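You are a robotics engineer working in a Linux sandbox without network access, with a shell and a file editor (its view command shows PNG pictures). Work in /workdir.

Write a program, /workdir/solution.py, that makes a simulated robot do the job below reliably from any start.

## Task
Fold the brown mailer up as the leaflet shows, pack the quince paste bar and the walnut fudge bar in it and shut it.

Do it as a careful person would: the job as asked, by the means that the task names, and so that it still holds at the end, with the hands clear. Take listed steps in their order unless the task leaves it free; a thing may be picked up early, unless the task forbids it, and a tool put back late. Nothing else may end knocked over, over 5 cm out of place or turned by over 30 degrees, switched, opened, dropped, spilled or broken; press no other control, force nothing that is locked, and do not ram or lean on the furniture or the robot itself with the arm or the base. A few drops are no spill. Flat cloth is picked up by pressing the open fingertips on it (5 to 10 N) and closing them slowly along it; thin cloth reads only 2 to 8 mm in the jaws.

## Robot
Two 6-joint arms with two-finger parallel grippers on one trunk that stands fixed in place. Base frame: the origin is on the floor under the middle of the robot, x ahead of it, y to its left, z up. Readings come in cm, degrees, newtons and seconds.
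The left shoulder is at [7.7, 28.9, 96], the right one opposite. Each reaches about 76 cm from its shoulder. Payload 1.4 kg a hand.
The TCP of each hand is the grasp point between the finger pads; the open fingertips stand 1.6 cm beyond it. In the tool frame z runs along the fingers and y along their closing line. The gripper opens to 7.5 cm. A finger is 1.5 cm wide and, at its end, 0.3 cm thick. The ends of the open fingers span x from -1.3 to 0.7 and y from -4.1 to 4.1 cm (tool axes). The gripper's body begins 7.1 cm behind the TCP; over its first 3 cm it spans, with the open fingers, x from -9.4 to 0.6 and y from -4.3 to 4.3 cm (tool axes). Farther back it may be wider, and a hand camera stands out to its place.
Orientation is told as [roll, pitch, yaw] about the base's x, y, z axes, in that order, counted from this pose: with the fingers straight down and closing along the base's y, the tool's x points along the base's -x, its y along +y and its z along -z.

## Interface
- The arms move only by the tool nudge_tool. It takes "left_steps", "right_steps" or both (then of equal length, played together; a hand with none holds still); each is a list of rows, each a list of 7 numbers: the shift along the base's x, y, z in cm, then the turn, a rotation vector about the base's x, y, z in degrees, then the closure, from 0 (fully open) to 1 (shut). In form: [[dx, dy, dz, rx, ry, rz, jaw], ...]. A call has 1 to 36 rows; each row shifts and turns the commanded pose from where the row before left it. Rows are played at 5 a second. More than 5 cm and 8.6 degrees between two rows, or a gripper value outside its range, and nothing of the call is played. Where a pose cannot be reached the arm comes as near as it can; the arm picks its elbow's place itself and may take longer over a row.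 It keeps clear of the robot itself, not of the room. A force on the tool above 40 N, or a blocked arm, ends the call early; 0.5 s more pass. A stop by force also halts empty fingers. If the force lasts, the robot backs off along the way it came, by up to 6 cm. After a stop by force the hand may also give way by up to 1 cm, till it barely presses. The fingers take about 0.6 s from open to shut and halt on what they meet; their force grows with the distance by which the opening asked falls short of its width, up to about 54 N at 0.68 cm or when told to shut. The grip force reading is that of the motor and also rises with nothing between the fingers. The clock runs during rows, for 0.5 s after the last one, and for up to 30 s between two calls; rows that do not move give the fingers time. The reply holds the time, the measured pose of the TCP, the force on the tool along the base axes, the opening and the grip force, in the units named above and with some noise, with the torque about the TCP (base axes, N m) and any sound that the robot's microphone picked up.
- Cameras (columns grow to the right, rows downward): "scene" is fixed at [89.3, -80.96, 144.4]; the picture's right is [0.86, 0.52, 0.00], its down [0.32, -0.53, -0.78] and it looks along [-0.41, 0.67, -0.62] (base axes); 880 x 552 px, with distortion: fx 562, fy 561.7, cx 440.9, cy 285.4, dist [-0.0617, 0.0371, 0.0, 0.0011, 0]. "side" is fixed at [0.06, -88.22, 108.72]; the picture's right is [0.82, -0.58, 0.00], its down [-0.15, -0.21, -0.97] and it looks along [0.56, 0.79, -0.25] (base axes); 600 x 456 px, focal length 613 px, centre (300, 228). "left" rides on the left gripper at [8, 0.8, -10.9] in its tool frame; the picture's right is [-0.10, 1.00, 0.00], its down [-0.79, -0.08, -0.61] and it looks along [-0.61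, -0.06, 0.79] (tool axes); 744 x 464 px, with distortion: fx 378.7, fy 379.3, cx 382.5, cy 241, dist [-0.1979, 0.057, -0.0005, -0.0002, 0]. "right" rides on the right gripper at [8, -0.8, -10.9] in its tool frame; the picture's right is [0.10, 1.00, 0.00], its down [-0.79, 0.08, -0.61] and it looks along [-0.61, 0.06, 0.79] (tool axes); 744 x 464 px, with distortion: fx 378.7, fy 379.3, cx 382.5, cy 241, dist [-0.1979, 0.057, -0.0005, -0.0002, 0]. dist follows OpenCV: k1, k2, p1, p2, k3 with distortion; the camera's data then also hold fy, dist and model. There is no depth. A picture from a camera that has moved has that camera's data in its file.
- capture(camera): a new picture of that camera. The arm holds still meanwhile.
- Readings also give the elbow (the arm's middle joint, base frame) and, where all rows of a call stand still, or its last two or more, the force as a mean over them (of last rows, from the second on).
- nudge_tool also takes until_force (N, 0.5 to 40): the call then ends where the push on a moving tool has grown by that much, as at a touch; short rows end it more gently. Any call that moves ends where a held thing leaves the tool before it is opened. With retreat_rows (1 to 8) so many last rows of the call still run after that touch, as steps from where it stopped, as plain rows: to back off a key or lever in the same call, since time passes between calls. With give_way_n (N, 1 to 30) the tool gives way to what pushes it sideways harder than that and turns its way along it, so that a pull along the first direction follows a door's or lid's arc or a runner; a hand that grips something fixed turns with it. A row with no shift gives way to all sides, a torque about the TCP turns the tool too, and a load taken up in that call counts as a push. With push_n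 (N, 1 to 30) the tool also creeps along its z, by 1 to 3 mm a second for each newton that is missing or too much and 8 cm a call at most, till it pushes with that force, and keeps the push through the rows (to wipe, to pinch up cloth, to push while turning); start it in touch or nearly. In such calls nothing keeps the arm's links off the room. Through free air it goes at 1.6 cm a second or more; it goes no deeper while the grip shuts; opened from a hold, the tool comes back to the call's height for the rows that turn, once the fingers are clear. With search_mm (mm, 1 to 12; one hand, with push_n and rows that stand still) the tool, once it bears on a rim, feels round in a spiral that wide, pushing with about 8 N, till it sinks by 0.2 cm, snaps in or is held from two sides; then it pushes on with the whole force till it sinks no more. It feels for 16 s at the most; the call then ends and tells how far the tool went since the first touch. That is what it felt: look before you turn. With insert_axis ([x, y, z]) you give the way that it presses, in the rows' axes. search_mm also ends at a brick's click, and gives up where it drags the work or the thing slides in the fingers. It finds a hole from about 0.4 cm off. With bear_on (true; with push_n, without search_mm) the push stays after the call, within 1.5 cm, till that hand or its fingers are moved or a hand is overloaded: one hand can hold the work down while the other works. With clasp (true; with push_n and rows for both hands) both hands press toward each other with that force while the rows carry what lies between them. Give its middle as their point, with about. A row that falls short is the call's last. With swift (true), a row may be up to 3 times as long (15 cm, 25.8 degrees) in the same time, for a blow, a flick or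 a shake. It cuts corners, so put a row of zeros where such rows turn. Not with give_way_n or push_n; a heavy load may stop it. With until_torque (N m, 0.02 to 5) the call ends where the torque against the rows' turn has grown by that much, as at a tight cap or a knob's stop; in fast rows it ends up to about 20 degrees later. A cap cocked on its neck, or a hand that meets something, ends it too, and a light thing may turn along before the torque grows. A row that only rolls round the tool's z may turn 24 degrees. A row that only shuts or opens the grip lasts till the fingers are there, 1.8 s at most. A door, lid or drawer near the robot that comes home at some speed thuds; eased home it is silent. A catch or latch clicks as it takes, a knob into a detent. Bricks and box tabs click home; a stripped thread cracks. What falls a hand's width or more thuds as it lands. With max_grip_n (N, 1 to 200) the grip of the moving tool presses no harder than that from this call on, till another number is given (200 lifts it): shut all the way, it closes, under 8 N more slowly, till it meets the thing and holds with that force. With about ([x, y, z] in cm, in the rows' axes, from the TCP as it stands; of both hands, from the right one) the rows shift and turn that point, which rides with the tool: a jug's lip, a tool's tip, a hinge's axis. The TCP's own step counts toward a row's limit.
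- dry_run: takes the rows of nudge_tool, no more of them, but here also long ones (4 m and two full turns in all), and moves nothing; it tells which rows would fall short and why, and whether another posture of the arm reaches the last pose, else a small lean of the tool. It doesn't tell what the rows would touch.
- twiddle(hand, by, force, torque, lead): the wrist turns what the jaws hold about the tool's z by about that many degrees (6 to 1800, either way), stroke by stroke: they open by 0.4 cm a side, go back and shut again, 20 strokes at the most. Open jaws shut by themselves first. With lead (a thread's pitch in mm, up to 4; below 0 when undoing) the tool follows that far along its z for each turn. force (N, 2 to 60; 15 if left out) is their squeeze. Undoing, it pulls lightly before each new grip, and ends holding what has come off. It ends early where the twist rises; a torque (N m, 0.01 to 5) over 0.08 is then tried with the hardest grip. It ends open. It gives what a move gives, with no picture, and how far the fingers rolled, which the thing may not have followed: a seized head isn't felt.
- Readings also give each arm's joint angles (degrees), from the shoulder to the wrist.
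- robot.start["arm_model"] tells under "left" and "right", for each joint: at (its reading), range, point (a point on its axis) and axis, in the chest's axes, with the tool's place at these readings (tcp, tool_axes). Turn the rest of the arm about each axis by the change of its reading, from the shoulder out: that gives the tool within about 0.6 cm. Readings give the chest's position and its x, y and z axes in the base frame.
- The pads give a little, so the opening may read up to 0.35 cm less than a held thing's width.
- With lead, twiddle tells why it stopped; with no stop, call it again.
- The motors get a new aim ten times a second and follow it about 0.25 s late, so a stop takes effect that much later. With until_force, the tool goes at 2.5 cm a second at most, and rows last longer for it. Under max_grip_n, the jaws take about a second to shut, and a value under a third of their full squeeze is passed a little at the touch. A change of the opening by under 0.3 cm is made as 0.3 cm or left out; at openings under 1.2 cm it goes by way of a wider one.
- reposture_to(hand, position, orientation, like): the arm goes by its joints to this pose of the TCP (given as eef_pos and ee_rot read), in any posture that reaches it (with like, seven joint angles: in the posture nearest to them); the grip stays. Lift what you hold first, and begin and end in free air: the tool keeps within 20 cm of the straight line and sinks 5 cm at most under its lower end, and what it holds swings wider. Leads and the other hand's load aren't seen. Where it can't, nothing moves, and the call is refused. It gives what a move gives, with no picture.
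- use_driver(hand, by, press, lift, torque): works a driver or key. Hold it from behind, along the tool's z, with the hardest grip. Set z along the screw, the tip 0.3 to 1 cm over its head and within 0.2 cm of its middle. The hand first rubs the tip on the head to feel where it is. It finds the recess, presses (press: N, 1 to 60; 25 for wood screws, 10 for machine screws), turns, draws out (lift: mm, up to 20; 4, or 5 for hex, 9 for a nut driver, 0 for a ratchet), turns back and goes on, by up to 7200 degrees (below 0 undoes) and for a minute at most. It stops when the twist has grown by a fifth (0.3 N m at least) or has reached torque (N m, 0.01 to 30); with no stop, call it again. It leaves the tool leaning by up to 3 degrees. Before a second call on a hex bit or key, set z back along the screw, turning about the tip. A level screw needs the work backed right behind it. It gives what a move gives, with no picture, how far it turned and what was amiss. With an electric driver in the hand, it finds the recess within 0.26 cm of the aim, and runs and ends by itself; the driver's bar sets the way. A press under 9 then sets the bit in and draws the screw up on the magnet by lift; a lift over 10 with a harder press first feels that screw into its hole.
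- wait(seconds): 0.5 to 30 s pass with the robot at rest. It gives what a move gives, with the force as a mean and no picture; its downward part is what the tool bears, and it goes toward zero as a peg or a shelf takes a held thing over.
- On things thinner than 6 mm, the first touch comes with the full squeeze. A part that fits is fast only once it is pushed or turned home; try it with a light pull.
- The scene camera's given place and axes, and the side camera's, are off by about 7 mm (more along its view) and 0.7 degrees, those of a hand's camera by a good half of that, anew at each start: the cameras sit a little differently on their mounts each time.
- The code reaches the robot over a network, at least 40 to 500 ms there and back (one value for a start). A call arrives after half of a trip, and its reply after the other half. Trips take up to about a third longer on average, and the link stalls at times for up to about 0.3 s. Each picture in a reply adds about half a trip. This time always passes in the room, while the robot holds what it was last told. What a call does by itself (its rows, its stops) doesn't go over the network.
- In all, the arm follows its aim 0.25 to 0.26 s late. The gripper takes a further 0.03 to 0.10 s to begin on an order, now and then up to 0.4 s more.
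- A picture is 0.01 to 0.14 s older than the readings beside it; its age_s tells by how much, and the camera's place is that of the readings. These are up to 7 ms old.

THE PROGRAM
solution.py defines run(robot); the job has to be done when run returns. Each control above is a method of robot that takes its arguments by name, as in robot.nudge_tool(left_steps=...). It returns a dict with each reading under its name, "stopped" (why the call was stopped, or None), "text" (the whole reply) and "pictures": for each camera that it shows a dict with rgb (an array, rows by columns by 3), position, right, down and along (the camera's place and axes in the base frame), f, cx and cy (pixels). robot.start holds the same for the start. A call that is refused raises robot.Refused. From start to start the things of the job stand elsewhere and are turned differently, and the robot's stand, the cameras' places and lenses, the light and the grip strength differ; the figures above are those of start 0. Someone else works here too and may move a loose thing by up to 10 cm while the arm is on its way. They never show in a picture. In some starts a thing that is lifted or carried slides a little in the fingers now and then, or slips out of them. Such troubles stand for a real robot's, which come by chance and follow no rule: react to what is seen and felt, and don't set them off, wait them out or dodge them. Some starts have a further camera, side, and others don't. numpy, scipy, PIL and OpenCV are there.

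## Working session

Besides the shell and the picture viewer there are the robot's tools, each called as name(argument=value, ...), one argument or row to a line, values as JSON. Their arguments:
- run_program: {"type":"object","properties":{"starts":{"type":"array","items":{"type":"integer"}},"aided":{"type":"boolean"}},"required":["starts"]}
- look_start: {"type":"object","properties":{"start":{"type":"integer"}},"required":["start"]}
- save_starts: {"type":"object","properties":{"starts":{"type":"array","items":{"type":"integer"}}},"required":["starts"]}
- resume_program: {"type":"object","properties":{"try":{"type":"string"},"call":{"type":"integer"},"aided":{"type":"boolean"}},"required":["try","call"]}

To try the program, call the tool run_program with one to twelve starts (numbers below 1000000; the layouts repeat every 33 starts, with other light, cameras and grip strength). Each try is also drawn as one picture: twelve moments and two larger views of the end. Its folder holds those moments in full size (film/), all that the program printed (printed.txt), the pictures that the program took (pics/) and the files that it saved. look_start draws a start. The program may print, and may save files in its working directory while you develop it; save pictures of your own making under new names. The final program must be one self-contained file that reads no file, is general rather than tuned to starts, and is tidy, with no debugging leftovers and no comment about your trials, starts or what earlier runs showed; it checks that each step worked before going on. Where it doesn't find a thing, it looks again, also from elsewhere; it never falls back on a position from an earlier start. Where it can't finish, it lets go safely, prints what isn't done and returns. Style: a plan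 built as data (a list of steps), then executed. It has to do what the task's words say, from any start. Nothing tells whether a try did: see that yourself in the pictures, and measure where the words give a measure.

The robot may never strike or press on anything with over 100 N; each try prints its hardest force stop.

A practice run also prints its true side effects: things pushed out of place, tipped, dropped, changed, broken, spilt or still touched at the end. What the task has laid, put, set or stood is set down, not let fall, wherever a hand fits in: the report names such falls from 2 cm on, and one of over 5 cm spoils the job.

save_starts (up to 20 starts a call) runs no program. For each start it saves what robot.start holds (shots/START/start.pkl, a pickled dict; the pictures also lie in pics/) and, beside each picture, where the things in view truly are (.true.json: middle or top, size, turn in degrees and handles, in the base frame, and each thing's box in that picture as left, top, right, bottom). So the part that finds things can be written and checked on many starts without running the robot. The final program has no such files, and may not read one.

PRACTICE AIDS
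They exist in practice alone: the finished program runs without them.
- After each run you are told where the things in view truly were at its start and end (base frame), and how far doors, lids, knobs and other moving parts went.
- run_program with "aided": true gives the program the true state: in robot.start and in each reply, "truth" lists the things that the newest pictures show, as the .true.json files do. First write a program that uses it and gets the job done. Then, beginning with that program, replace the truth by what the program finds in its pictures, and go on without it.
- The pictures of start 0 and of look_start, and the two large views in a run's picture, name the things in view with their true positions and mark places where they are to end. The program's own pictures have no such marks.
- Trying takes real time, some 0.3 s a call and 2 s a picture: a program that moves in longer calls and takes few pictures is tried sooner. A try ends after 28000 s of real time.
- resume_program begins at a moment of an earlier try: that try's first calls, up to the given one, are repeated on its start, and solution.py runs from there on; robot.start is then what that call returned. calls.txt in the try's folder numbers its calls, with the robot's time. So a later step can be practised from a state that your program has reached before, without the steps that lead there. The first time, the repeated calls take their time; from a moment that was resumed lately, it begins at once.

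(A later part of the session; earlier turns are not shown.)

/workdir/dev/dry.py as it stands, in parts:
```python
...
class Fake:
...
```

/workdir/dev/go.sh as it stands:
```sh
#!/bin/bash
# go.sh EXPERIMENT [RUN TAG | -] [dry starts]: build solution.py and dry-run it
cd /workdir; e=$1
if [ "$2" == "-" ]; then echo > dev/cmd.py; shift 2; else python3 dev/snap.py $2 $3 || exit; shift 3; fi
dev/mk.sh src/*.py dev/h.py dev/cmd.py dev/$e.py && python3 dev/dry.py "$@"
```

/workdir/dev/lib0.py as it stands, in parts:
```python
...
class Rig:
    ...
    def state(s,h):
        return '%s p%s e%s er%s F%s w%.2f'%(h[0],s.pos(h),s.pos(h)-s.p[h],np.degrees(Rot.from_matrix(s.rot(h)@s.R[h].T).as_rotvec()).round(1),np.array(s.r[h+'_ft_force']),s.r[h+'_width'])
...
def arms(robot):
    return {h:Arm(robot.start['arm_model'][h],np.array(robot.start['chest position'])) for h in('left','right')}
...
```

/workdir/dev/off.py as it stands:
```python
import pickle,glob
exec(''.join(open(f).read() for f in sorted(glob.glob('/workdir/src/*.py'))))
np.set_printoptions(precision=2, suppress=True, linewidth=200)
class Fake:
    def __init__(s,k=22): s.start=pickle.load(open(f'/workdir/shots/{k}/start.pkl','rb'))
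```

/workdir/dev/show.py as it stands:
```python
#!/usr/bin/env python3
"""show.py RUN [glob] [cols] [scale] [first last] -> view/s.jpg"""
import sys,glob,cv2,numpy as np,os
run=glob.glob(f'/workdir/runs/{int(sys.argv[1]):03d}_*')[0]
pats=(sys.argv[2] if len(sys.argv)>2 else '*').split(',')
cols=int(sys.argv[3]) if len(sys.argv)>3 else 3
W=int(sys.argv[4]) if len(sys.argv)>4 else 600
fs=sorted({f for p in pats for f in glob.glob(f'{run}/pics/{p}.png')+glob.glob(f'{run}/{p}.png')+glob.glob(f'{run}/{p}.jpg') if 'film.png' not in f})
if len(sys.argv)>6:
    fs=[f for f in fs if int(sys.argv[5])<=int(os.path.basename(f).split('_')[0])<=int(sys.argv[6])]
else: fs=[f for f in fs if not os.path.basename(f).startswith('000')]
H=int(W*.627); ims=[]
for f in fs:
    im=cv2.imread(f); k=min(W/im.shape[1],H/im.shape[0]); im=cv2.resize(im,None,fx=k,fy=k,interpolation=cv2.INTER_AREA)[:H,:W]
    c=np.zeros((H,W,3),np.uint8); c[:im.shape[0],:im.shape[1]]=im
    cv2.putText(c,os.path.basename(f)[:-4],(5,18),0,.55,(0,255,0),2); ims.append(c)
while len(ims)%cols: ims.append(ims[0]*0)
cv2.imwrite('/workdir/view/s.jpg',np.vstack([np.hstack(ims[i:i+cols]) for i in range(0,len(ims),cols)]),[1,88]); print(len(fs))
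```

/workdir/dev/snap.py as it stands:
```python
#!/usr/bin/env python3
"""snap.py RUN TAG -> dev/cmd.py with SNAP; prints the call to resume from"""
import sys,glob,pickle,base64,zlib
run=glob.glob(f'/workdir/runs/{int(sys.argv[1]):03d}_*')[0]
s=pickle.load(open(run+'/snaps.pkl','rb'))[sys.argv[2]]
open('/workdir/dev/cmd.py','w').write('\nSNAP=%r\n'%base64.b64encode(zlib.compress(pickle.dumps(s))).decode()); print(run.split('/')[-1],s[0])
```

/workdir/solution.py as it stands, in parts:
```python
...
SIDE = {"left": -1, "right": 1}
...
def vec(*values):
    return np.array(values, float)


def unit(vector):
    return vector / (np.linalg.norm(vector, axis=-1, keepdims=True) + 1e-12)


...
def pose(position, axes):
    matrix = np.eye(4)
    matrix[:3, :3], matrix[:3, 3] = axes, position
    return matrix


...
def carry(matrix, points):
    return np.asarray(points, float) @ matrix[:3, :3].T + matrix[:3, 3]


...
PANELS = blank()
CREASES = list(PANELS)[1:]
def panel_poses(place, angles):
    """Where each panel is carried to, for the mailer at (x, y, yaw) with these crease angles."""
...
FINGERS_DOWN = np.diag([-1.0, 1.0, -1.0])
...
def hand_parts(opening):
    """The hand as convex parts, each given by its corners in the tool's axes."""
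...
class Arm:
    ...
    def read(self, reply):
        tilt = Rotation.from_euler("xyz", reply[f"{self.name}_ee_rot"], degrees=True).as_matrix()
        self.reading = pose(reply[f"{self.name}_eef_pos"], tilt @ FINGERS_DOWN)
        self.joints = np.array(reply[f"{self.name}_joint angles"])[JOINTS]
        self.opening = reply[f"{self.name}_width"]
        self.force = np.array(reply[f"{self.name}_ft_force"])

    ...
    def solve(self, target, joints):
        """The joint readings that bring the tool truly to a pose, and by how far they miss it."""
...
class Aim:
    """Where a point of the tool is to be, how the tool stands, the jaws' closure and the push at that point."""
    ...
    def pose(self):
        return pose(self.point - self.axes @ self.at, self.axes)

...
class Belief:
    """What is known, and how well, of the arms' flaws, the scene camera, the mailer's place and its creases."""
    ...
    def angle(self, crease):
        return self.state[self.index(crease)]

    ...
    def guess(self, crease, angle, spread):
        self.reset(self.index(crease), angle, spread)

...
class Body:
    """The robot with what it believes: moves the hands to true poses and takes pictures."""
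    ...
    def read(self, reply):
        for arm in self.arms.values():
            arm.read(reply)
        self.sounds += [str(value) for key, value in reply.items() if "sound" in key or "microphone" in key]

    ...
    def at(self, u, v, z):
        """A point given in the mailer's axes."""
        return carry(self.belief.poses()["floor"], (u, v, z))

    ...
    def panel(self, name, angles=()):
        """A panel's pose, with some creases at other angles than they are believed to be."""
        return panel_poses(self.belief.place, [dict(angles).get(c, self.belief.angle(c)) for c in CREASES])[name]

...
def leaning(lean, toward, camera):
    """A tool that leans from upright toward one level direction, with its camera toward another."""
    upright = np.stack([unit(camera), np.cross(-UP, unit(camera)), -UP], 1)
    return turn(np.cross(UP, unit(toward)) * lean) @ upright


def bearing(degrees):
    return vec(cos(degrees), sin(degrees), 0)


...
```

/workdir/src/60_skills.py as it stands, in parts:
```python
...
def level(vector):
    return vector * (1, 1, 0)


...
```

resume_program(
  try="024_start22",
  call=17,
  aided=true,
)

```text
start 22: the program ran to its end; ended at 144 s after 52 calls; force stops 0; side effects: none; picture: runs/030_start22/film.png
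truly, at the start (base frame, cm): brown mailer middle [42.1, -17.7, 74.1], turned 6.0 degrees; quince paste bar middle [35.1, 20.1, 74.9], turned -131.0 degrees; brown mailer inside top [42.0, -17.3, 74.3], turned 6.0 degrees; walnut fudge bar middle [43.0, -50.0, 74.8], turned -104.0 degrees; brown mailer left lid wing middle [30.0, -1.5, 74.1], turned to 0.0 degrees (shut 90.0, open 0.0); brown mailer tuck flap middle [39.6, 7.6, 74.1], turned to -0.0 degrees (shut 90.0, open 0.0); brown mailer left back ear middle [29.8, -10.3, 74.1], turned to 0.0 degrees (shut 90.0, open 0.0); brown mailer lid middle [40.4, -0.5, 74.1], turned to -0.0 degrees (shut 90.0, open 0.0); brown mailer back wall middle [41.2, -9.0, 74.1], turned to -0.0 degrees (shut 90.0, open 0.0); brown mailer left outer wall middle [29.7, -18.9, 74.1], turned to -0.0 degrees (shut 90.0, open 0.0); brown mailer left wall top middle [26.4, -19.2, 74.1], turned to -0.0 degrees (shut 90.0, open 0.0); brown mailer left inner wall middle [23.1, -19.6, 74.1], turned to -0.0 degrees (shut 90.0, open 0.0); brown mailer right lid wing middle [50.8, 0.5, 74.1], turned to 0.0 degrees (shut 90.0, open 0.0); brown mailer right back ear middle [52.7, -8.1, 74.1], turned to 0.0 degrees (shut 90.0, open 0.0); brown mailer left front ear middle [31.5, -27.3, 74.1], turned to -0.0 degrees (shut 90.0, open 0.0); brown mailer front wall middle [42.9, -26.3, 74.1], turned to 0.0 degrees (shut 90.0, open 0.0)
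truly, at the end (base frame, cm): brown mailer middle [40.2, -10.8, 74.1], turned 2.0 degrees; quince paste bar middle [34.4, 21.6, 74.9], turned -145.0 degrees; brown mailer inside top [40.2, -10.4, 74.3], turned 2.0 degrees; walnut fudge bar middle [43.0, -50.0, 74.8], turned -104.0 degrees; brown mailer front wall middle [40.5, -17.4, 77.0], turned to 71.9 degrees (shut 90.0, open 0.0); brown mailer lid middle [40.0, -3.0, 85.5], turned to 1.1 degrees (shut 90.0, open 0.0); brown mailer back wall middle [40.0, -4.6, 77.2], turned to 78.6 degrees (shut 90.0, open 0.0); brown mailer right front ear middle [51.9, -17.5, 76.8], turned to -12.1 degrees (shut 90.0, open 0.0); brown mailer left front ear middle [29.0, -18.3, 76.8], turned to -12.1 degrees (shut 90.0, open 0.0); brown mailer left lid wing middle [29.5, -3.3, 85.6], turned to 0.1 degrees (shut 90.0, open 0.0); brown mailer tuck flap middle [39.9, -1.5, 93.6], turned to -1.2 degrees (shut 90.0, open 0.0); brown mailer right lid wing middle [50.4, -2.6, 85.6], turned to 0.1 degrees (shut 90.0, open 0.0); brown mailer left back ear middle [28.5, -4.9, 77.0], turned to -1.2 degrees (shut 90.0, open 0.0); brown mailer right outer wall middle [52.6, -10.4, 74.2], turned to 0.0 degrees (shut 90.0, open 0.0); brown mailer left outer wall middle [27.8, -11.2, 74.2], turned to 0.0 degrees (shut 90.0, open 0.0); brown mailer right back ear middle [51.5, -4.2, 77.0], turned to -1.2 degrees (shut 90.0, open 0.0)
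truly, parts that move: brown mailer left lid wing turns from 90 (shut) to 0 (open) degrees: 0 at the start, 0 to 0.1 on the way, 0.1 at the end; brown mailer tuck flap turns from 90 (shut) to 0 (open) degrees: -0 at the start, -8.9 to 23.1 on the way, -1.2 at the end; brown mailer left back ear turns from 90 (shut) to 0 (open) degrees: 0 at the start, -10.3 to 0.1 on the way, -1.2 at the end; brown mailer lid turns from 90 (shut) to 0 (open) degrees: -0 at the start, -31.3 to 60.1 on the way, 1.1 at the end; brown mailer back wall turns from 90 (shut) to 0 (open) degrees: -0 at the start, -0.1 to 139.9 on the way, 78.6 at the end; brown mailer left outer wall turns from 90 (shut) to 0 (open) degrees: -0 at the start, -0 to 0.1 on the way, 0 at the end; brown mailer left wall top turns from 90 (shut) to 0 (open) degrees: -0 at the start, -0 to -0 on the way, -0 at the end; brown mailer left inner wall turns from 90 (shut) to 0 (open) degrees: -0 at the start, -0 to -0 on the way, -0 at the end
=-12.1 tuck=6.9
55 l(0.6 27.1 0.4)e(0.6 1.1 0.1)F(1 8 4) r(-0.1 -2.9 0.4)e(-0.1 -0.4 0.1)F(0 -2 24) (40.1,-10.4 y3) fwall=75.6 Lfear=-12.1 Rfear=-12.1 tuck=11.8
56 l(0.1 22.3 3.3)e(0.1 0.3 -0.2)F(4 3 -2) r(-0.1 -3.2 0.3)e(-0.1 -0.7 0.0)F(1 -3 24) (40.2,-10.8 y2) bwall=10.9 fwall=75.6 Lfear=-12.1 lid=10.1 Rfear=-12.1 tuck=13.9
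57 l(-0.1 16.8 5.8)e(-0.1 0.8 0.8)F(-3 9 4) r(-0.1 -3.2 0.3)e(-0.1 -0.7 0.0)F(-0 -2 24) (40.2,-10.8 y2) fwall=75.6 Lfear=-12.1 lid=45.7 Rfear=-12.1 tuck=10.8
58 l(0.2 12.5 5.2)e(0.2 0.5 0.2)F(-2 4 1) r(-0.1 -3.3 0.3)e(-0.1 -0.8 0.0)F(0 -2 24) (40.3,-10.9 y2) bwall=10.6 fwall=75.6 Lfear=-12.1 lid=60.1 Rfear=-12.1
60 l(0.6 5.8 7.8)e(0.6 -1.9 3.1)F(0 3 -1) r(-0.1 -3.2 0.4)e(-0.1 -0.7 0.1)F(-0 -7 24) (40.3,-10.9 y2) bwall=76.9 fwall=75.6 Lfear=-12.1 lid=38.9 Rfear=-12.1
  EXTRA 61 {'the right forearm leant on something, up to 7 N': ''} None
61 l(0.3 3.4 8.0)e(0.3 -1.8 2.8)F(-2 9 7) r(-0.1 -3.1 0.4)e(-0.1 -0.6 0.1)F(-2 -6 20) (40.3,-10.9 y2) bwall=94.8 fwall=75.6 Lfear=-12.1 lid=32.4 Rfear=-12.1 tuck=-2.3
  EXTRA 62 {'the right forearm leant on something, up to 15 N': ''} None
62 l(0.3 2.3 7.6)e(0.3 -1.6 2.8)F(-2 9 9) r(-0.0 -3.1 0.4)e(-0.0 -0.6 0.1)F(-3 -4 13) (40.3,-10.9 y2) bwall=105.1 fwall=72.7 Lfear=-12.1 lid=22.6 Rfear=-12.1 tuck=-8.9
  EXTRA 63 {'the right forearm leant on something, up to 17 N': ''} None
63 l(0.2 1.0 4.9)e(0.2 -1.9 0.5)F(1 3 6) r(0.1 -3.0 0.4)e(0.1 -0.5 0.1)F(-2 -8 20) (40.2,-10.8 y2) bwall=133.2 fwall=71.9 Lfear=-12.1 lid=-18.2 Rfear=-12.1 tuck=-3.9
  EXTRA 64 {'the right forearm leant on something, up to 8 N': ''} None
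64 l(0.2 0.7 4.4)e(0.2 -1.3 0.8)F(-0 5 10) r(0.1 -3.1 0.4)e(0.1 -0.6 0.1)F(-1 -8 24) (40.2,-10.8 y2) bwall=136.7 fwall=71.9 Lbear=-3.7 Lfear=-12.1 lid=-25.0 Rbear=-3.7 Rfear=-12.1
65 l(0.1 0.5 4.2)e(0.1 -1.6 0.5)F(0 5 12) r(0.1 -3.0 0.4)e(0.1 -0.5 0.1)F(-0 -10 24) (40.2,-10.8 y2) bwall=139.8 fwall=71.9 Lbear=-10.3 Lfear=-12.1 lid=-31.3 Rbear=-10.3 Rfear=-12.1
  EXTRA 67 {'the right forearm leant on something, up to 11 N': ''} None
67 l(-0.3 8.8 3.9)e(-0.3 0.3 -0.4)F(1 -1 -2) r(0.1 -3.2 0.3)e(0.1 -0.7 0.0)F(-3 1 17) (40.2,-10.8 y2) bwall=124.3 fwall=71.9 Lfear=-12.1 lid=-9.4 Rfear=-12.1
  EXTRA 68 {'the right forearm leant on something, up to 11 N': ''} None
68 l(-0.6 17.9 6.7)e(-0.3 0.1 -0.2)F(1 -1 -1) r(0.2 -5.2 11.2)e(0.1 0.0 -0.1)F(-1 0 -1) (40.2,-10.8 y2) bwall=78.6 fwall=71.9 Lfear=-12.1 Rfear=-12.1
look M(40.2,-10.8,74.1 y2 t0) bwall=78.6 fwall=71.9 Lfear=-12.1 Rfear=-12.1
MARK back 69 t144
```

```bash
cd /workdir && head -42 runs/030*/printed.txt | cut -c1-190; python3 dev/show.py 30 '*scene' 3 660
```

```text
18 l(0.3 7.9 1.0)e(-0.1 -0.0 0.2)F(-0 -0 2) r(-0.4 -7.9 0.9)e(0.0 0.1 0.1)F(-1 1 3) (42.1,-17.7,74.2 y6) 
19 l(-0.7 16.5 0.5)e(-0.1 -0.3 0.2)F(-0 -5 10) r(-2.5 0.4 0.8)e(0.6 -0.6 0.5)F(3 -4 8) (40.5,-11.6 y4) 
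20 l(-0.8 16.5 6.3)e(-0.1 -0.0 -0.2)F(1 0 -1) r(-2.5 0.3 6.7)e(-0.0 -0.1 -0.1)F(-0 0 -2) (40.5,-11.6,74.2 y4) 
look M(40.5,-11.6,74.2 y4 t0) 
22 l(0.2 8.0 0.9)e(-0.1 -0.0 0.1)F(0 0 1) r(-0.4 -8.0 0.9)e(-0.1 -0.0 0.1)F(-1 -1 3) (40.5,-11.6 y4) 
23 l(-0.2 10.2 0.6)e(-0.0 -0.4 0.3)F(-0 -4 9) r(-1.3 -5.9 0.8)e(0.5 -0.6 0.5)F(4 -5 8) (40.1,-10.3 y3) 
24 l(-0.3 10.2 6.3)e(-0.1 -0.0 -0.2)F(-0 0 -2) r(-1.4 -6.1 6.8)e(-0.1 -0.1 -0.0)F(1 0 -2) (40.1,-10.3,74.2 y3) 
look M(40.1,-10.3,74.2 y3 t0) 
MARK A 25 t38
26 l(-3.0 2.2 1.0)e(-0.0 -0.1 0.1)F(-1 1 1) (40.1,-10.3,74.2 y3) 
27 l(-3.2 2.6 0.1)e(-0.2 0.6 -0.2)F(0 1 22) (40.1,-10.3 y3) 
28 r(-3.0 -13.0 0.7)e(-0.0 0.0 -0.1)F(-1 -0 1) (40.1,-10.3 y3) 
29 r(-3.0 -11.0 0.4)e(0.0 0.7 0.3)F(-0 -14 5) l(-3.1 2.4 0.3)e(-0.1 0.4 -0.0)F(-0 8 22) (40.1,-10.3 y3) 
30 r(-2.9 -10.6 2.6)e(0.1 0.6 -0.2)F(0 -15 0) l(-3.1 2.4 0.3)e(-0.1 0.4 -0.0)F(-1 9 22) (40.1,-10.3 y3) fwall=21.1
31 r(-2.6 -12.4 2.7)e(0.3 0.1 0.1)F(0 0 0) l(-3.2 2.7 0.1)e(-0.2 0.7 -0.2)F(-0 2 22) (40.1,-10.3 y3) fwall=5.8
look M(40.1,-10.3,74.1 y3 t0) fwall=5.8
33 r(-2.8 -13.7 0.6)e(0.2 -0.2 0.3)F(-2 -1 4) (40.1,-10.3 y3) fwall=5.8
34 r(-2.8 -10.9 0.6)e(0.2 -0.4 0.3)F(1 -9 2) l(-3.2 2.5 0.2)e(-0.2 0.5 -0.1)F(1 4 22) (40.1,-10.3 y3) fwall=7.8
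35 r(-3.0 -8.7 4.2)e(0.0 0.6 1.0)F(3 -5 -3) l(-3.2 2.5 0.2)e(-0.2 0.5 -0.1)F(1 4 22) (40.1,-10.3 y3) fwall=50.0
36 r(-3.5 -4.7 5.9)e(-0.5 1.8 1.1)F(1 -4 -1) l(-3.1 2.4 0.2)e(-0.1 0.4 -0.1)F(-1 8 20) (40.1,-10.3 y3) fwall=99.1
37 r(-3.7 -1.0 3.8)e(-0.7 1.3 0.3)F(-0 -4 11) l(-3.1 2.5 0.2)e(-0.1 0.5 -0.1)F(-0 6 22) (40.1,-10.3 y3) fwall=143.3 Lfear=-17.8 Rfear=-17.8
38 r(-3.8 -0.8 3.5)e(-0.8 1.5 0.0)F(-0 -4 11) l(-3.1 2.4 0.2)e(-0.1 0.4 -0.1)F(-1 8 21) (40.1,-10.3 y3) fwall=147.2 Lfear=-28.3 Rfear=-28.3
40 r(-2.8 -8.8 3.6)e(0.2 0.1 0.1)F(-2 1 0) l(-3.2 2.6 0.1)e(-0.2 0.6 -0.2)F(1 1 23) (40.1,-10.3 y3) fwall=84.7 Lfear=-12.1 Rfear=-12.1
41 r(-2.8 -14.8 8.6)e(0.1 0.0 -0.0)F(-1 1 -1) l(-3.5 6.0 8.7)e(-0.3 0.3 -0.4)F(1 -1 -2) (40.1,-10.3,74.2 y3) fwall=84.7 Lfear=-12.1 Rfear=-12.1
MARK front 41 t81
42 l(-0.3 30.1 7.9)e(-0.3 0.1 -0.1)F(2 0 -0) (40.1,-10.3,74.2 y3) fwall=84.7 Lfear=-12.1 Rfear=-12.1
43 r(-0.0 10.1 11.1)e(-0.0 0.1 0.1)F(-2 0 -1) (40.1,-10.3,74.2 y3) fwall=84.7 Lfear=-12.1 Rfear=-12.1
44 r(0.1 17.3 1.0)e(0.1 0.1 0.1)F(-4 -1 1) (40.1,-10.3,74.2 y3) fwall=84.7 Lfear=-12.1? Rfear=-12.1?
45 r(0.0 17.1 0.4)e(0.0 -0.4 0.1)F(-1 -1 24) (40.1,-10.3,74.2 y3) fwall=84.7 Lfear=-12.1? Rfear=-12.1?
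46 l(-0.1 29.5 0.8)e(-0.1 0.0 -0.0)F(0 0 1) (40.1,-10.3,74.2 y3) fwall=84.7 Lfear=-12.1? Rfear=-12.1?
47 l(0.1 27.7 0.2)e(0.1 -0.5 0.1)F(-1 15 3) r(0.1 17.4 0.5)e(0.1 -0.1 0.2)F(-2 -10 23) (40.1,-10.3,74.2 y3) fwall=84.7 Lfear=-12.1? Rfear=-12.1?
48 l(0.1 27.3 2.4)e(0.1 -0.4 -0.1)F(-1 14 0) r(0.0 17.4 0.5)e(0.0 -0.1 0.2)F(-2 -10 23) (40.1,-10.3,74.2 y3) fwall=84.7 Lfear=-12.1? Rfear=-12.1? tuck=23.1
49 l(-0.3 29.4 2.2)e(-0.4 0.1 -0.2)F(2 -1 -1) r(0.0 17.2 0.4)e(0.0 -0.3 0.1)F(-0 -2 22) (40.1,-10.3,74.2 y3) fwall=84.7 Lfear=-12.1? Rfear=-12.1? tuck=6.8
50 r(0.1 17.0 9.1)e(0.1 -0.2 -0.4)F(2 1 -2) (40.1,-10.2,74.2 y3) fwall=84.7 Lfear=-12.1? Rfear=-12.1? tuck=6.8
look M(40.1,-10.2,74.2 y3 t0) fwall=84.7 Lfear=-12.1? Rfear=-12.1? tuck=6.8
52 r(0.0 -2.7 0.9)e(0.0 0.0 -0.1)F(-0 -0 2) (40.1,-10.3,74.2 y3) fwall=77.6 Lfear=-12.1 Rfear=-12.1 tuck=6.8
53 r(-0.1 -2.8 0.4)e(-0.1 -0.3 0.1)F(1 -1 24) (40.1,-10.3 y3) fwall=75.7 Lfear=-12.1 Rfear=-12.1 tuck=6.8
54 l(0.6 30.0 1.1)e(0.6 0.0 0.8)F(-2 1 6) (40.1,-10.2 y3) fwall=75.7 Lfear=-12.1 Rfear=-12.1 tuck=6.9
55 l(0.6 27.1 0.4)e(0.6 1.1 0.1)F(1 8 4) r(-0.1 -2.9 0.4)e(-0.1 -0.4 0.1)F(0 -2 24) (40.1,-10.4 y3) fwall=75.6 Lfear=-12.1 Rfear=-12.1 tuck=11.8
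56 l(0.1 22.3 3.3)e(0.1 0.3 -0.2)F(4 3 -2) r(-0.1 -3.2 0.3)e(-0.1 -0.7 0.0)F(1 -3 24) (40.2,-10.8 y2) bwall=10.9 fwall=75.6 Lfear=-12.1 lid=10.1 Rfear=-12.1 tuck=13.9
57 l(-0.1 16.8 5.8)e(-0.1 0.8 0.8)F(-3 9 4) r(-0.1 -3.2 0.3)e(-0.1 -0.7 0.0)F(-0 -2 24) (40.2,-10.8 y2) fwall=75.6 Lfear=-12.1 lid=45.7 Rfear=-12.1 tuck=10.8
58 l(0.2 12.5 5.2)e(0.2 0.5 0.2)F(-2 4 1) r(-0.1 -3.3 0.3)e(-0.1 -0.8 0.0)F(0 -2 24) (40.3,-10.9 y2) bwall=10.6 fwall=75.6 Lfear=-12.1 lid=60.1 Rfear=-12.1
8
```

View /workdir/view/s.jpg

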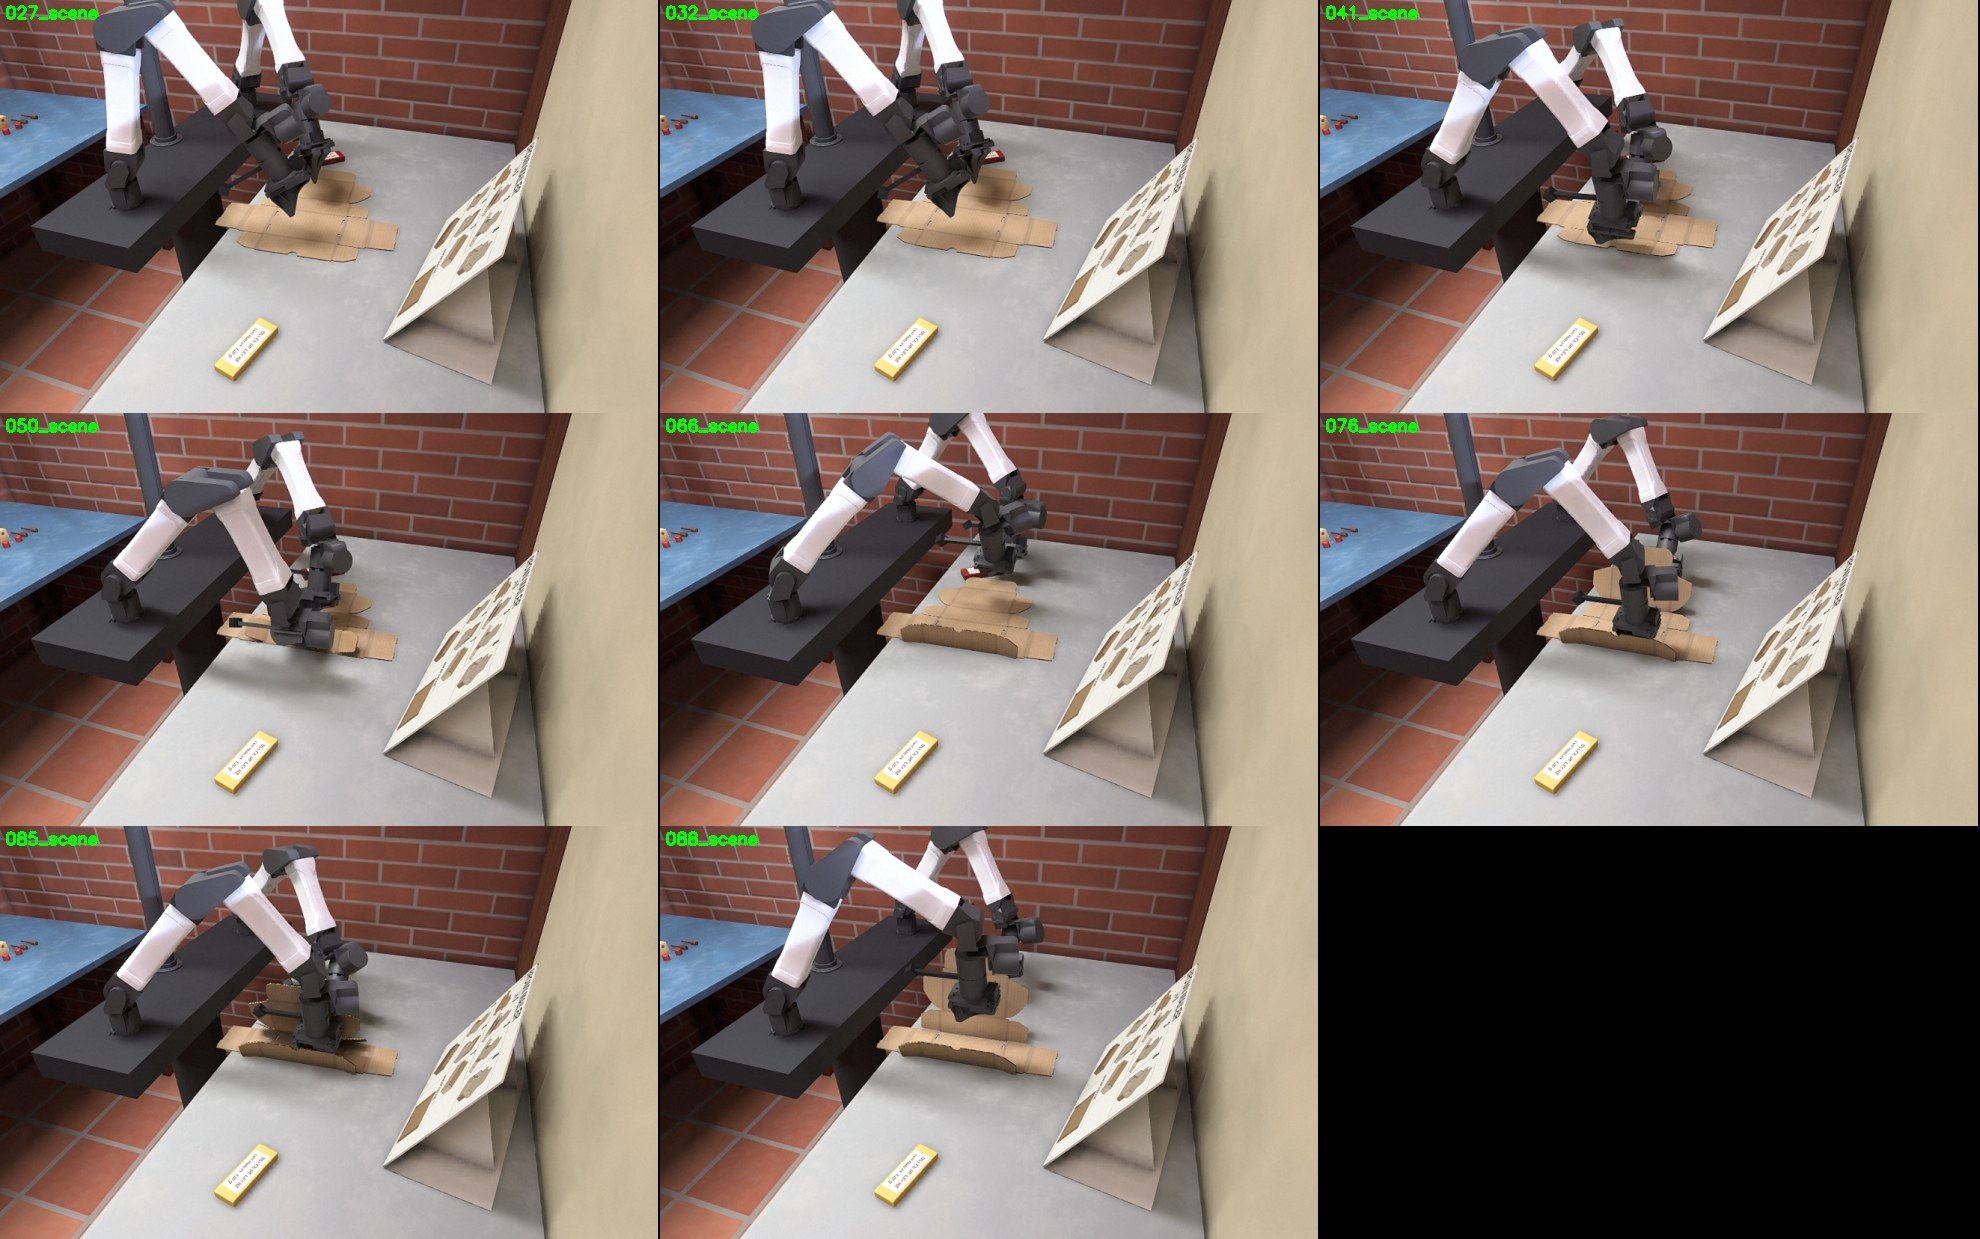

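```bash
cd /workdir
cat > dev/clr.py <<'E'
exec(open('/workdir/dev/off.py').read())
from scipy.spatial import ConvexHull
from functools import lru_cache
def blk(xs,ys,zs): return np.array([(x,y,z) for x in xs for y in ys for z in zs],float)
@lru_cache(None)
def hulls(opening):
    parts=hand_parts(opening)+[blk((0,9.5),(-1,1),(-10,-13)),blk((6.5,10),(-2.2,2.2),(-9.5,-13.5)),blk((0,-12),(-4.5,4.5),(-17,-27))]
    pts=[]
    for p in parts:
        sh=np.linspace(0,1,5)[:,None,None,None]; pts.append((p[:,None]*sh+p*(1-sh)).reshape(-1,3))
    return [ConvexHull(p).equations for p in parts],np.unique(np.vstack(pts).round(1),axis=0)
SURF={}
for n,p in PANELS.items():
    poly=p.rim[:,:2].astype(np.float32); lo,hi=poly.min(0),poly.max(0)
    g=[(x,y,.15) for x in np.arange(lo[0],hi[0],.8) for y in np.arange(lo[1],hi[1],.8) if cv2.pointPolygonTest(poly,(float(x),float(y)),False)>0]
    SURF[n]=np.vstack([p.rim]+([np.array(g)] if g else []))
def dist(T,opening,pts):
    q=carry(np.linalg.inv(T),pts)
    return np.min([(q@e[:,:3].T+e[:,3]).max(1) for e in hulls(opening)[0]],0)
def scene(b,angles):
    P=panel_poses(b.belief.place,[angles.get(c,b.belief.angle(c)) for c in CREASES])
    return {n:carry(P[n],SURF[n]) for n in PANELS}
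def clear(aim,S,skip=(),other=None):
    T=aim.pose(); op=round(7.5*(1-aim.jaw),1); o={}
    for n,p in S.items():
        if n not in skip and p[:,2].max()>74.6: o[n]=dist(T,op,p).min()-.15
    w=carry(T,hulls(op)[1]); far=np.linalg.norm(w-aim.point,axis=1)>3+op; o['table']=w[far,2].min()-74.3
    o['robot']=np.maximum(w[:,0]-13,w[:,2]-89).min()-2
    if other is not None: o['hand']=dist(other.pose(),round(7.5*(1-other.jaw),1),w).min()-1.5
    return o
def worst(o): k=min(o,key=o.get); return k,round(float(o[k]),1)
def reach(b,h,aims):
    a=b.arms[h]; j=a.solve(Aim(vec(35,-SIDE[h]*20,85),FINGERS_DOWN,1).pose(),a.joints)[0]; m=99
    for aim in aims:
        j,miss=a.solve(aim.pose(),j)
        if miss>.1: return -1
        m=min(m,(j-a.limits[0]).min(),(a.limits[1]-j).min())
    return m
def tool3(h,out,back,roll):
    """lean outward by out, toward the robot by back; roll: camera from toward-robot (0) to outward (90)"""
    g=-SIDE[h]; d=vec(-np.tan(np.radians(back)),g*np.tan(np.radians(out)),1)
    return leaning(np.degrees(np.arccos(unit(d)[2])),level(d)+1e-9,bearing(180-g*roll))
E
cat > /tmp/a.py <<'E'
exec(open('/workdir/dev/clr.py').read())
b=Body(Fake()); b.belief.state[Belief.PLACE]=[41,0,-90]
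for c in('front wall','back wall'): b.belief.guess(c,84,1)
print(b.arms['right'].limits)
h='right'
hold=Aim(b.at(-4,-.3,.3),tool3('left',15,28,0),1); print('holder',clear(hold,scene(b,{})))
for ear in('right front ear','right back ear'):
    if 'back' in ear: b.belief.guess('right front ear',84,1)
    sg=1 if 'back' in ear else -1
    pt=vec(9+3.8,sg*(5.65+3),-.4); ths=(-25,10,45,80,110,140)
    S={t:scene(b,{ear:max(t,-5)}) for t in ths}
    res={}
    for out in(20,30,40,50,60):
      for back in(-15,0,10,20,30):
        for roll in(-90,-60,-30,0,30,60,90,120,150):
            R=tool3(h,out,back,roll)
            aims=[Aim(carry(b.panel(ear,{ear:t}),pt),R,1) for t in ths]
            if reach(b,h,aims[::2])<4: continue
            res[out,back,roll]=[worst(clear(a,S[t],skip=(ear,),other=hold))+(round(float(clear(a,S[t])[ear]),1),) for a,t in zip(aims,ths)]
    print(ear)
    for k in sorted(res,key=lambda k:-min(x[1] for x in res[k]))[:5]: print(k,[(x[0][-6:],)+x[1:] for x in res[k]])
    for i,t in enumerate(ths): print(t,[(k,res[k][i][1]) for k in sorted(res,key=lambda k:-res[k][i][1])[:6]])
E
time python3 /tmp/a.py
```

```text
[[-148.  -88.    2.  -88.    2. -118.]
 [ 173.  118.  175.   88.  178.  118.]]
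holder {'front wall': np.float64(1.2811394608789728), 'back wall': np.float64(2.229241369966421), 'lid': np.float64(1.3653253279774273), 'tuck flap': np.float64(4.308511712407272), 'left front ear': np.float64(1.261049438694326), 'left back ear': np.float64(2.343028689100358), 'left wing': np.float64(1.2712559138202093), 'right front ear': np.float64(8.377672942844875), 'right back ear': np.float64(8.880944857051308), 'right wing': np.float64(8.318067954335607), 'table': np.float64(2.061721616011411), 'robot': np.float64(9.79957635277312)}
right front ear
(30, -15, -90) [('t wall', 2.1, -0.4), ('t wall', 2.3, -0.5), ('t wall', 1.9, -0.4), ('t wing', 2.0, -0.1), ('t wing', 1.9, -0.1), ('t wall', 2.0, -0.1)]
(20, -15, -90) [('t wall', 2.2, -0.5), ('t wall', 2.5, -0.4), ('t wall', 1.9, -0.5), ('t wing', 1.9, -0.2), ('t wing', 1.8, -0.1), ('hand', 2.0, -0.1)]
(40, -15, 90) [('t wall', 1.7, -0.4), ('t wall', 2.6, -0.5), ('t wall', 2.4, -0.5), ('t wing', 2.2, -0.5), ('k flap', 2.0, -0.4), ('t wall', 2.0, -0.1)]
(50, -15, 90) [('table', 1.7, -0.3), ('table', 2.0, -0.5), ('table', 2.2, -0.5), ('table', 2.3, -0.3), ('t wing', 2.3, -0.0), ('t wall', 1.9, -0.0)]
(20, 0, -90) [('t wall', 2.1, 0.2), ('t wall', 2.5, -0.6), ('t wall', 2.1, -0.3), ('t wall', 2.6, -0.2), ('t wall', 2.5, -0.1), ('t wall', 1.4, -0.2)]
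-25 [((20, 0, -30), 3.0), ((20, 10, -30), 2.9), ((20, 10, -60), 2.8), ((20, 10, 120), 2.8), ((20, 20, -30), 2.8), ((30, 0, -30), 2.8)]
10 [((20, 10, 0), 2.9), ((20, 20, 0), 2.9), ((20, 30, 0), 2.9), ((20, 0, 0), 2.8), ((30, 30, 30), 2.8), ((50, 10, 120), 2.8)]
45 [((30, 30, 30), 3.0), ((40, 20, 60), 3.0), ((20, 30, -60), 2.8), ((30, 20, 30), 2.7), ((40, -15, 120), 2.7), ((40, 30, -30), 2.7)]
80 [((40, 0, 90), 2.9), ((30, 0, -90), 2.8), ((30, 0, 90), 2.8), ((40, 30, -30), 2.8), ((50, 0, 90), 2.7), ((20, 0, -90), 2.6)]
110 [((50, 0, 90), 2.7), ((40, 0, 90), 2.6), ((20, 0, -90), 2.5), ((20, 0, 90), 2.5), ((30, 0, -90), 2.5), ((30, 0, 90), 2.5)]
140 [((20, -15, -90), 2.0), ((30, -15, -90), 2.0), ((40, -15, 90), 2.0), ((30, -15, 90), 1.9), ((50, -15, 90), 1.9), ((40, -15, -90), 1.7)]
right back ear
(40, 20, -90) [('table', 1.0, -0.5), ('table', 1.3, -0.5), ('table', 1.5, -0.3), ('table', 1.6, -0.1), ('nt ear', 1.1, -0.1), ('t wing', 0.9, -0.0)]
(20, 20, -90) [('t wing', 0.7, -0.7), ('t wing', 1.0, -0.5), ('t wing', 1.0, -0.6), ('nt ear', 1.5, -0.2), ('nt ear', 1.1, -0.1), ('t wing', 1.1, -0.1)]
(30, 20, -90) [('t wing', 0.6, -0.6), ('t wing', 2.2, -0.5), ('t wing', 1.4, -0.5), ('nt ear', 1.6, -0.1), ('nt ear', 1.1, -0.1), ('t wing', 0.9, -0.0)]
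(40, 30, -90) [('table', 0.6, -0.7), ('table', 0.8, -0.5), ('table', 1.1, -0.5), ('table', 1.2, -0.1), ('nt ear', 0.6, -0.1), ('nt ear', 0.6, 0.0)]
(30, 30, -90) [('t wing', 1.8, -0.7), ('t wing', 2.0, -0.6), ('k wall', 1.9, -0.6), ('nt ear', 1.1, -0.1), ('nt ear', 0.5, -0.1), ('nt ear', 0.6, 0.0)]
-25 [((60, -15, 30), 2.4), ((40, 0, -30), 2.2), ((60, 0, 0), 2.2), ((60, 10, 0), 2.2), ((60, 0, 30), 2.1), ((60, 20, 0), 2.1)]
10 [((60, 10, 0), 2.7), ((60, 0, 0), 2.6), ((60, 20, 0), 2.6), ((60, 30, 0), 2.5), ((50, 30, -30), 2.3), ((60, -15, 30), 2.3)]
45 [((60, 30, 0), 2.6), ((50, 30, -30), 2.5), ((40, 30, -60), 2.4), ((60, 20, 0), 2.3), ((50, 20, -30), 2.2), ((50, 20, 120), 2.2)]
80 [((50, 30, -30), 1.9), ((40, 20, 90), 1.7), ((50, 20, 90), 1.7), ((30, 20, -90), 1.6), ((30, 20, 90), 1.6), ((40, 20, -90), 1.6)]
110 [((50, 20, 90), 1.2), ((20, 20, -90), 1.1), ((20, 20, 90), 1.1), ((30, 20, -90), 1.1), ((30, 20, 90), 1.1), ((40, 20, -90), 1.1)]
140 [((30, 20, 120), 1.2), ((20, 20, -90), 1.1), ((40, 20, 120), 1.1), ((30, 20, 90), 1.0), ((30, 20, -90), 0.9), ((40, 20, -90), 0.9)]
real	0m9.568s
user	0m9.385s
sys	0m0.125s
```

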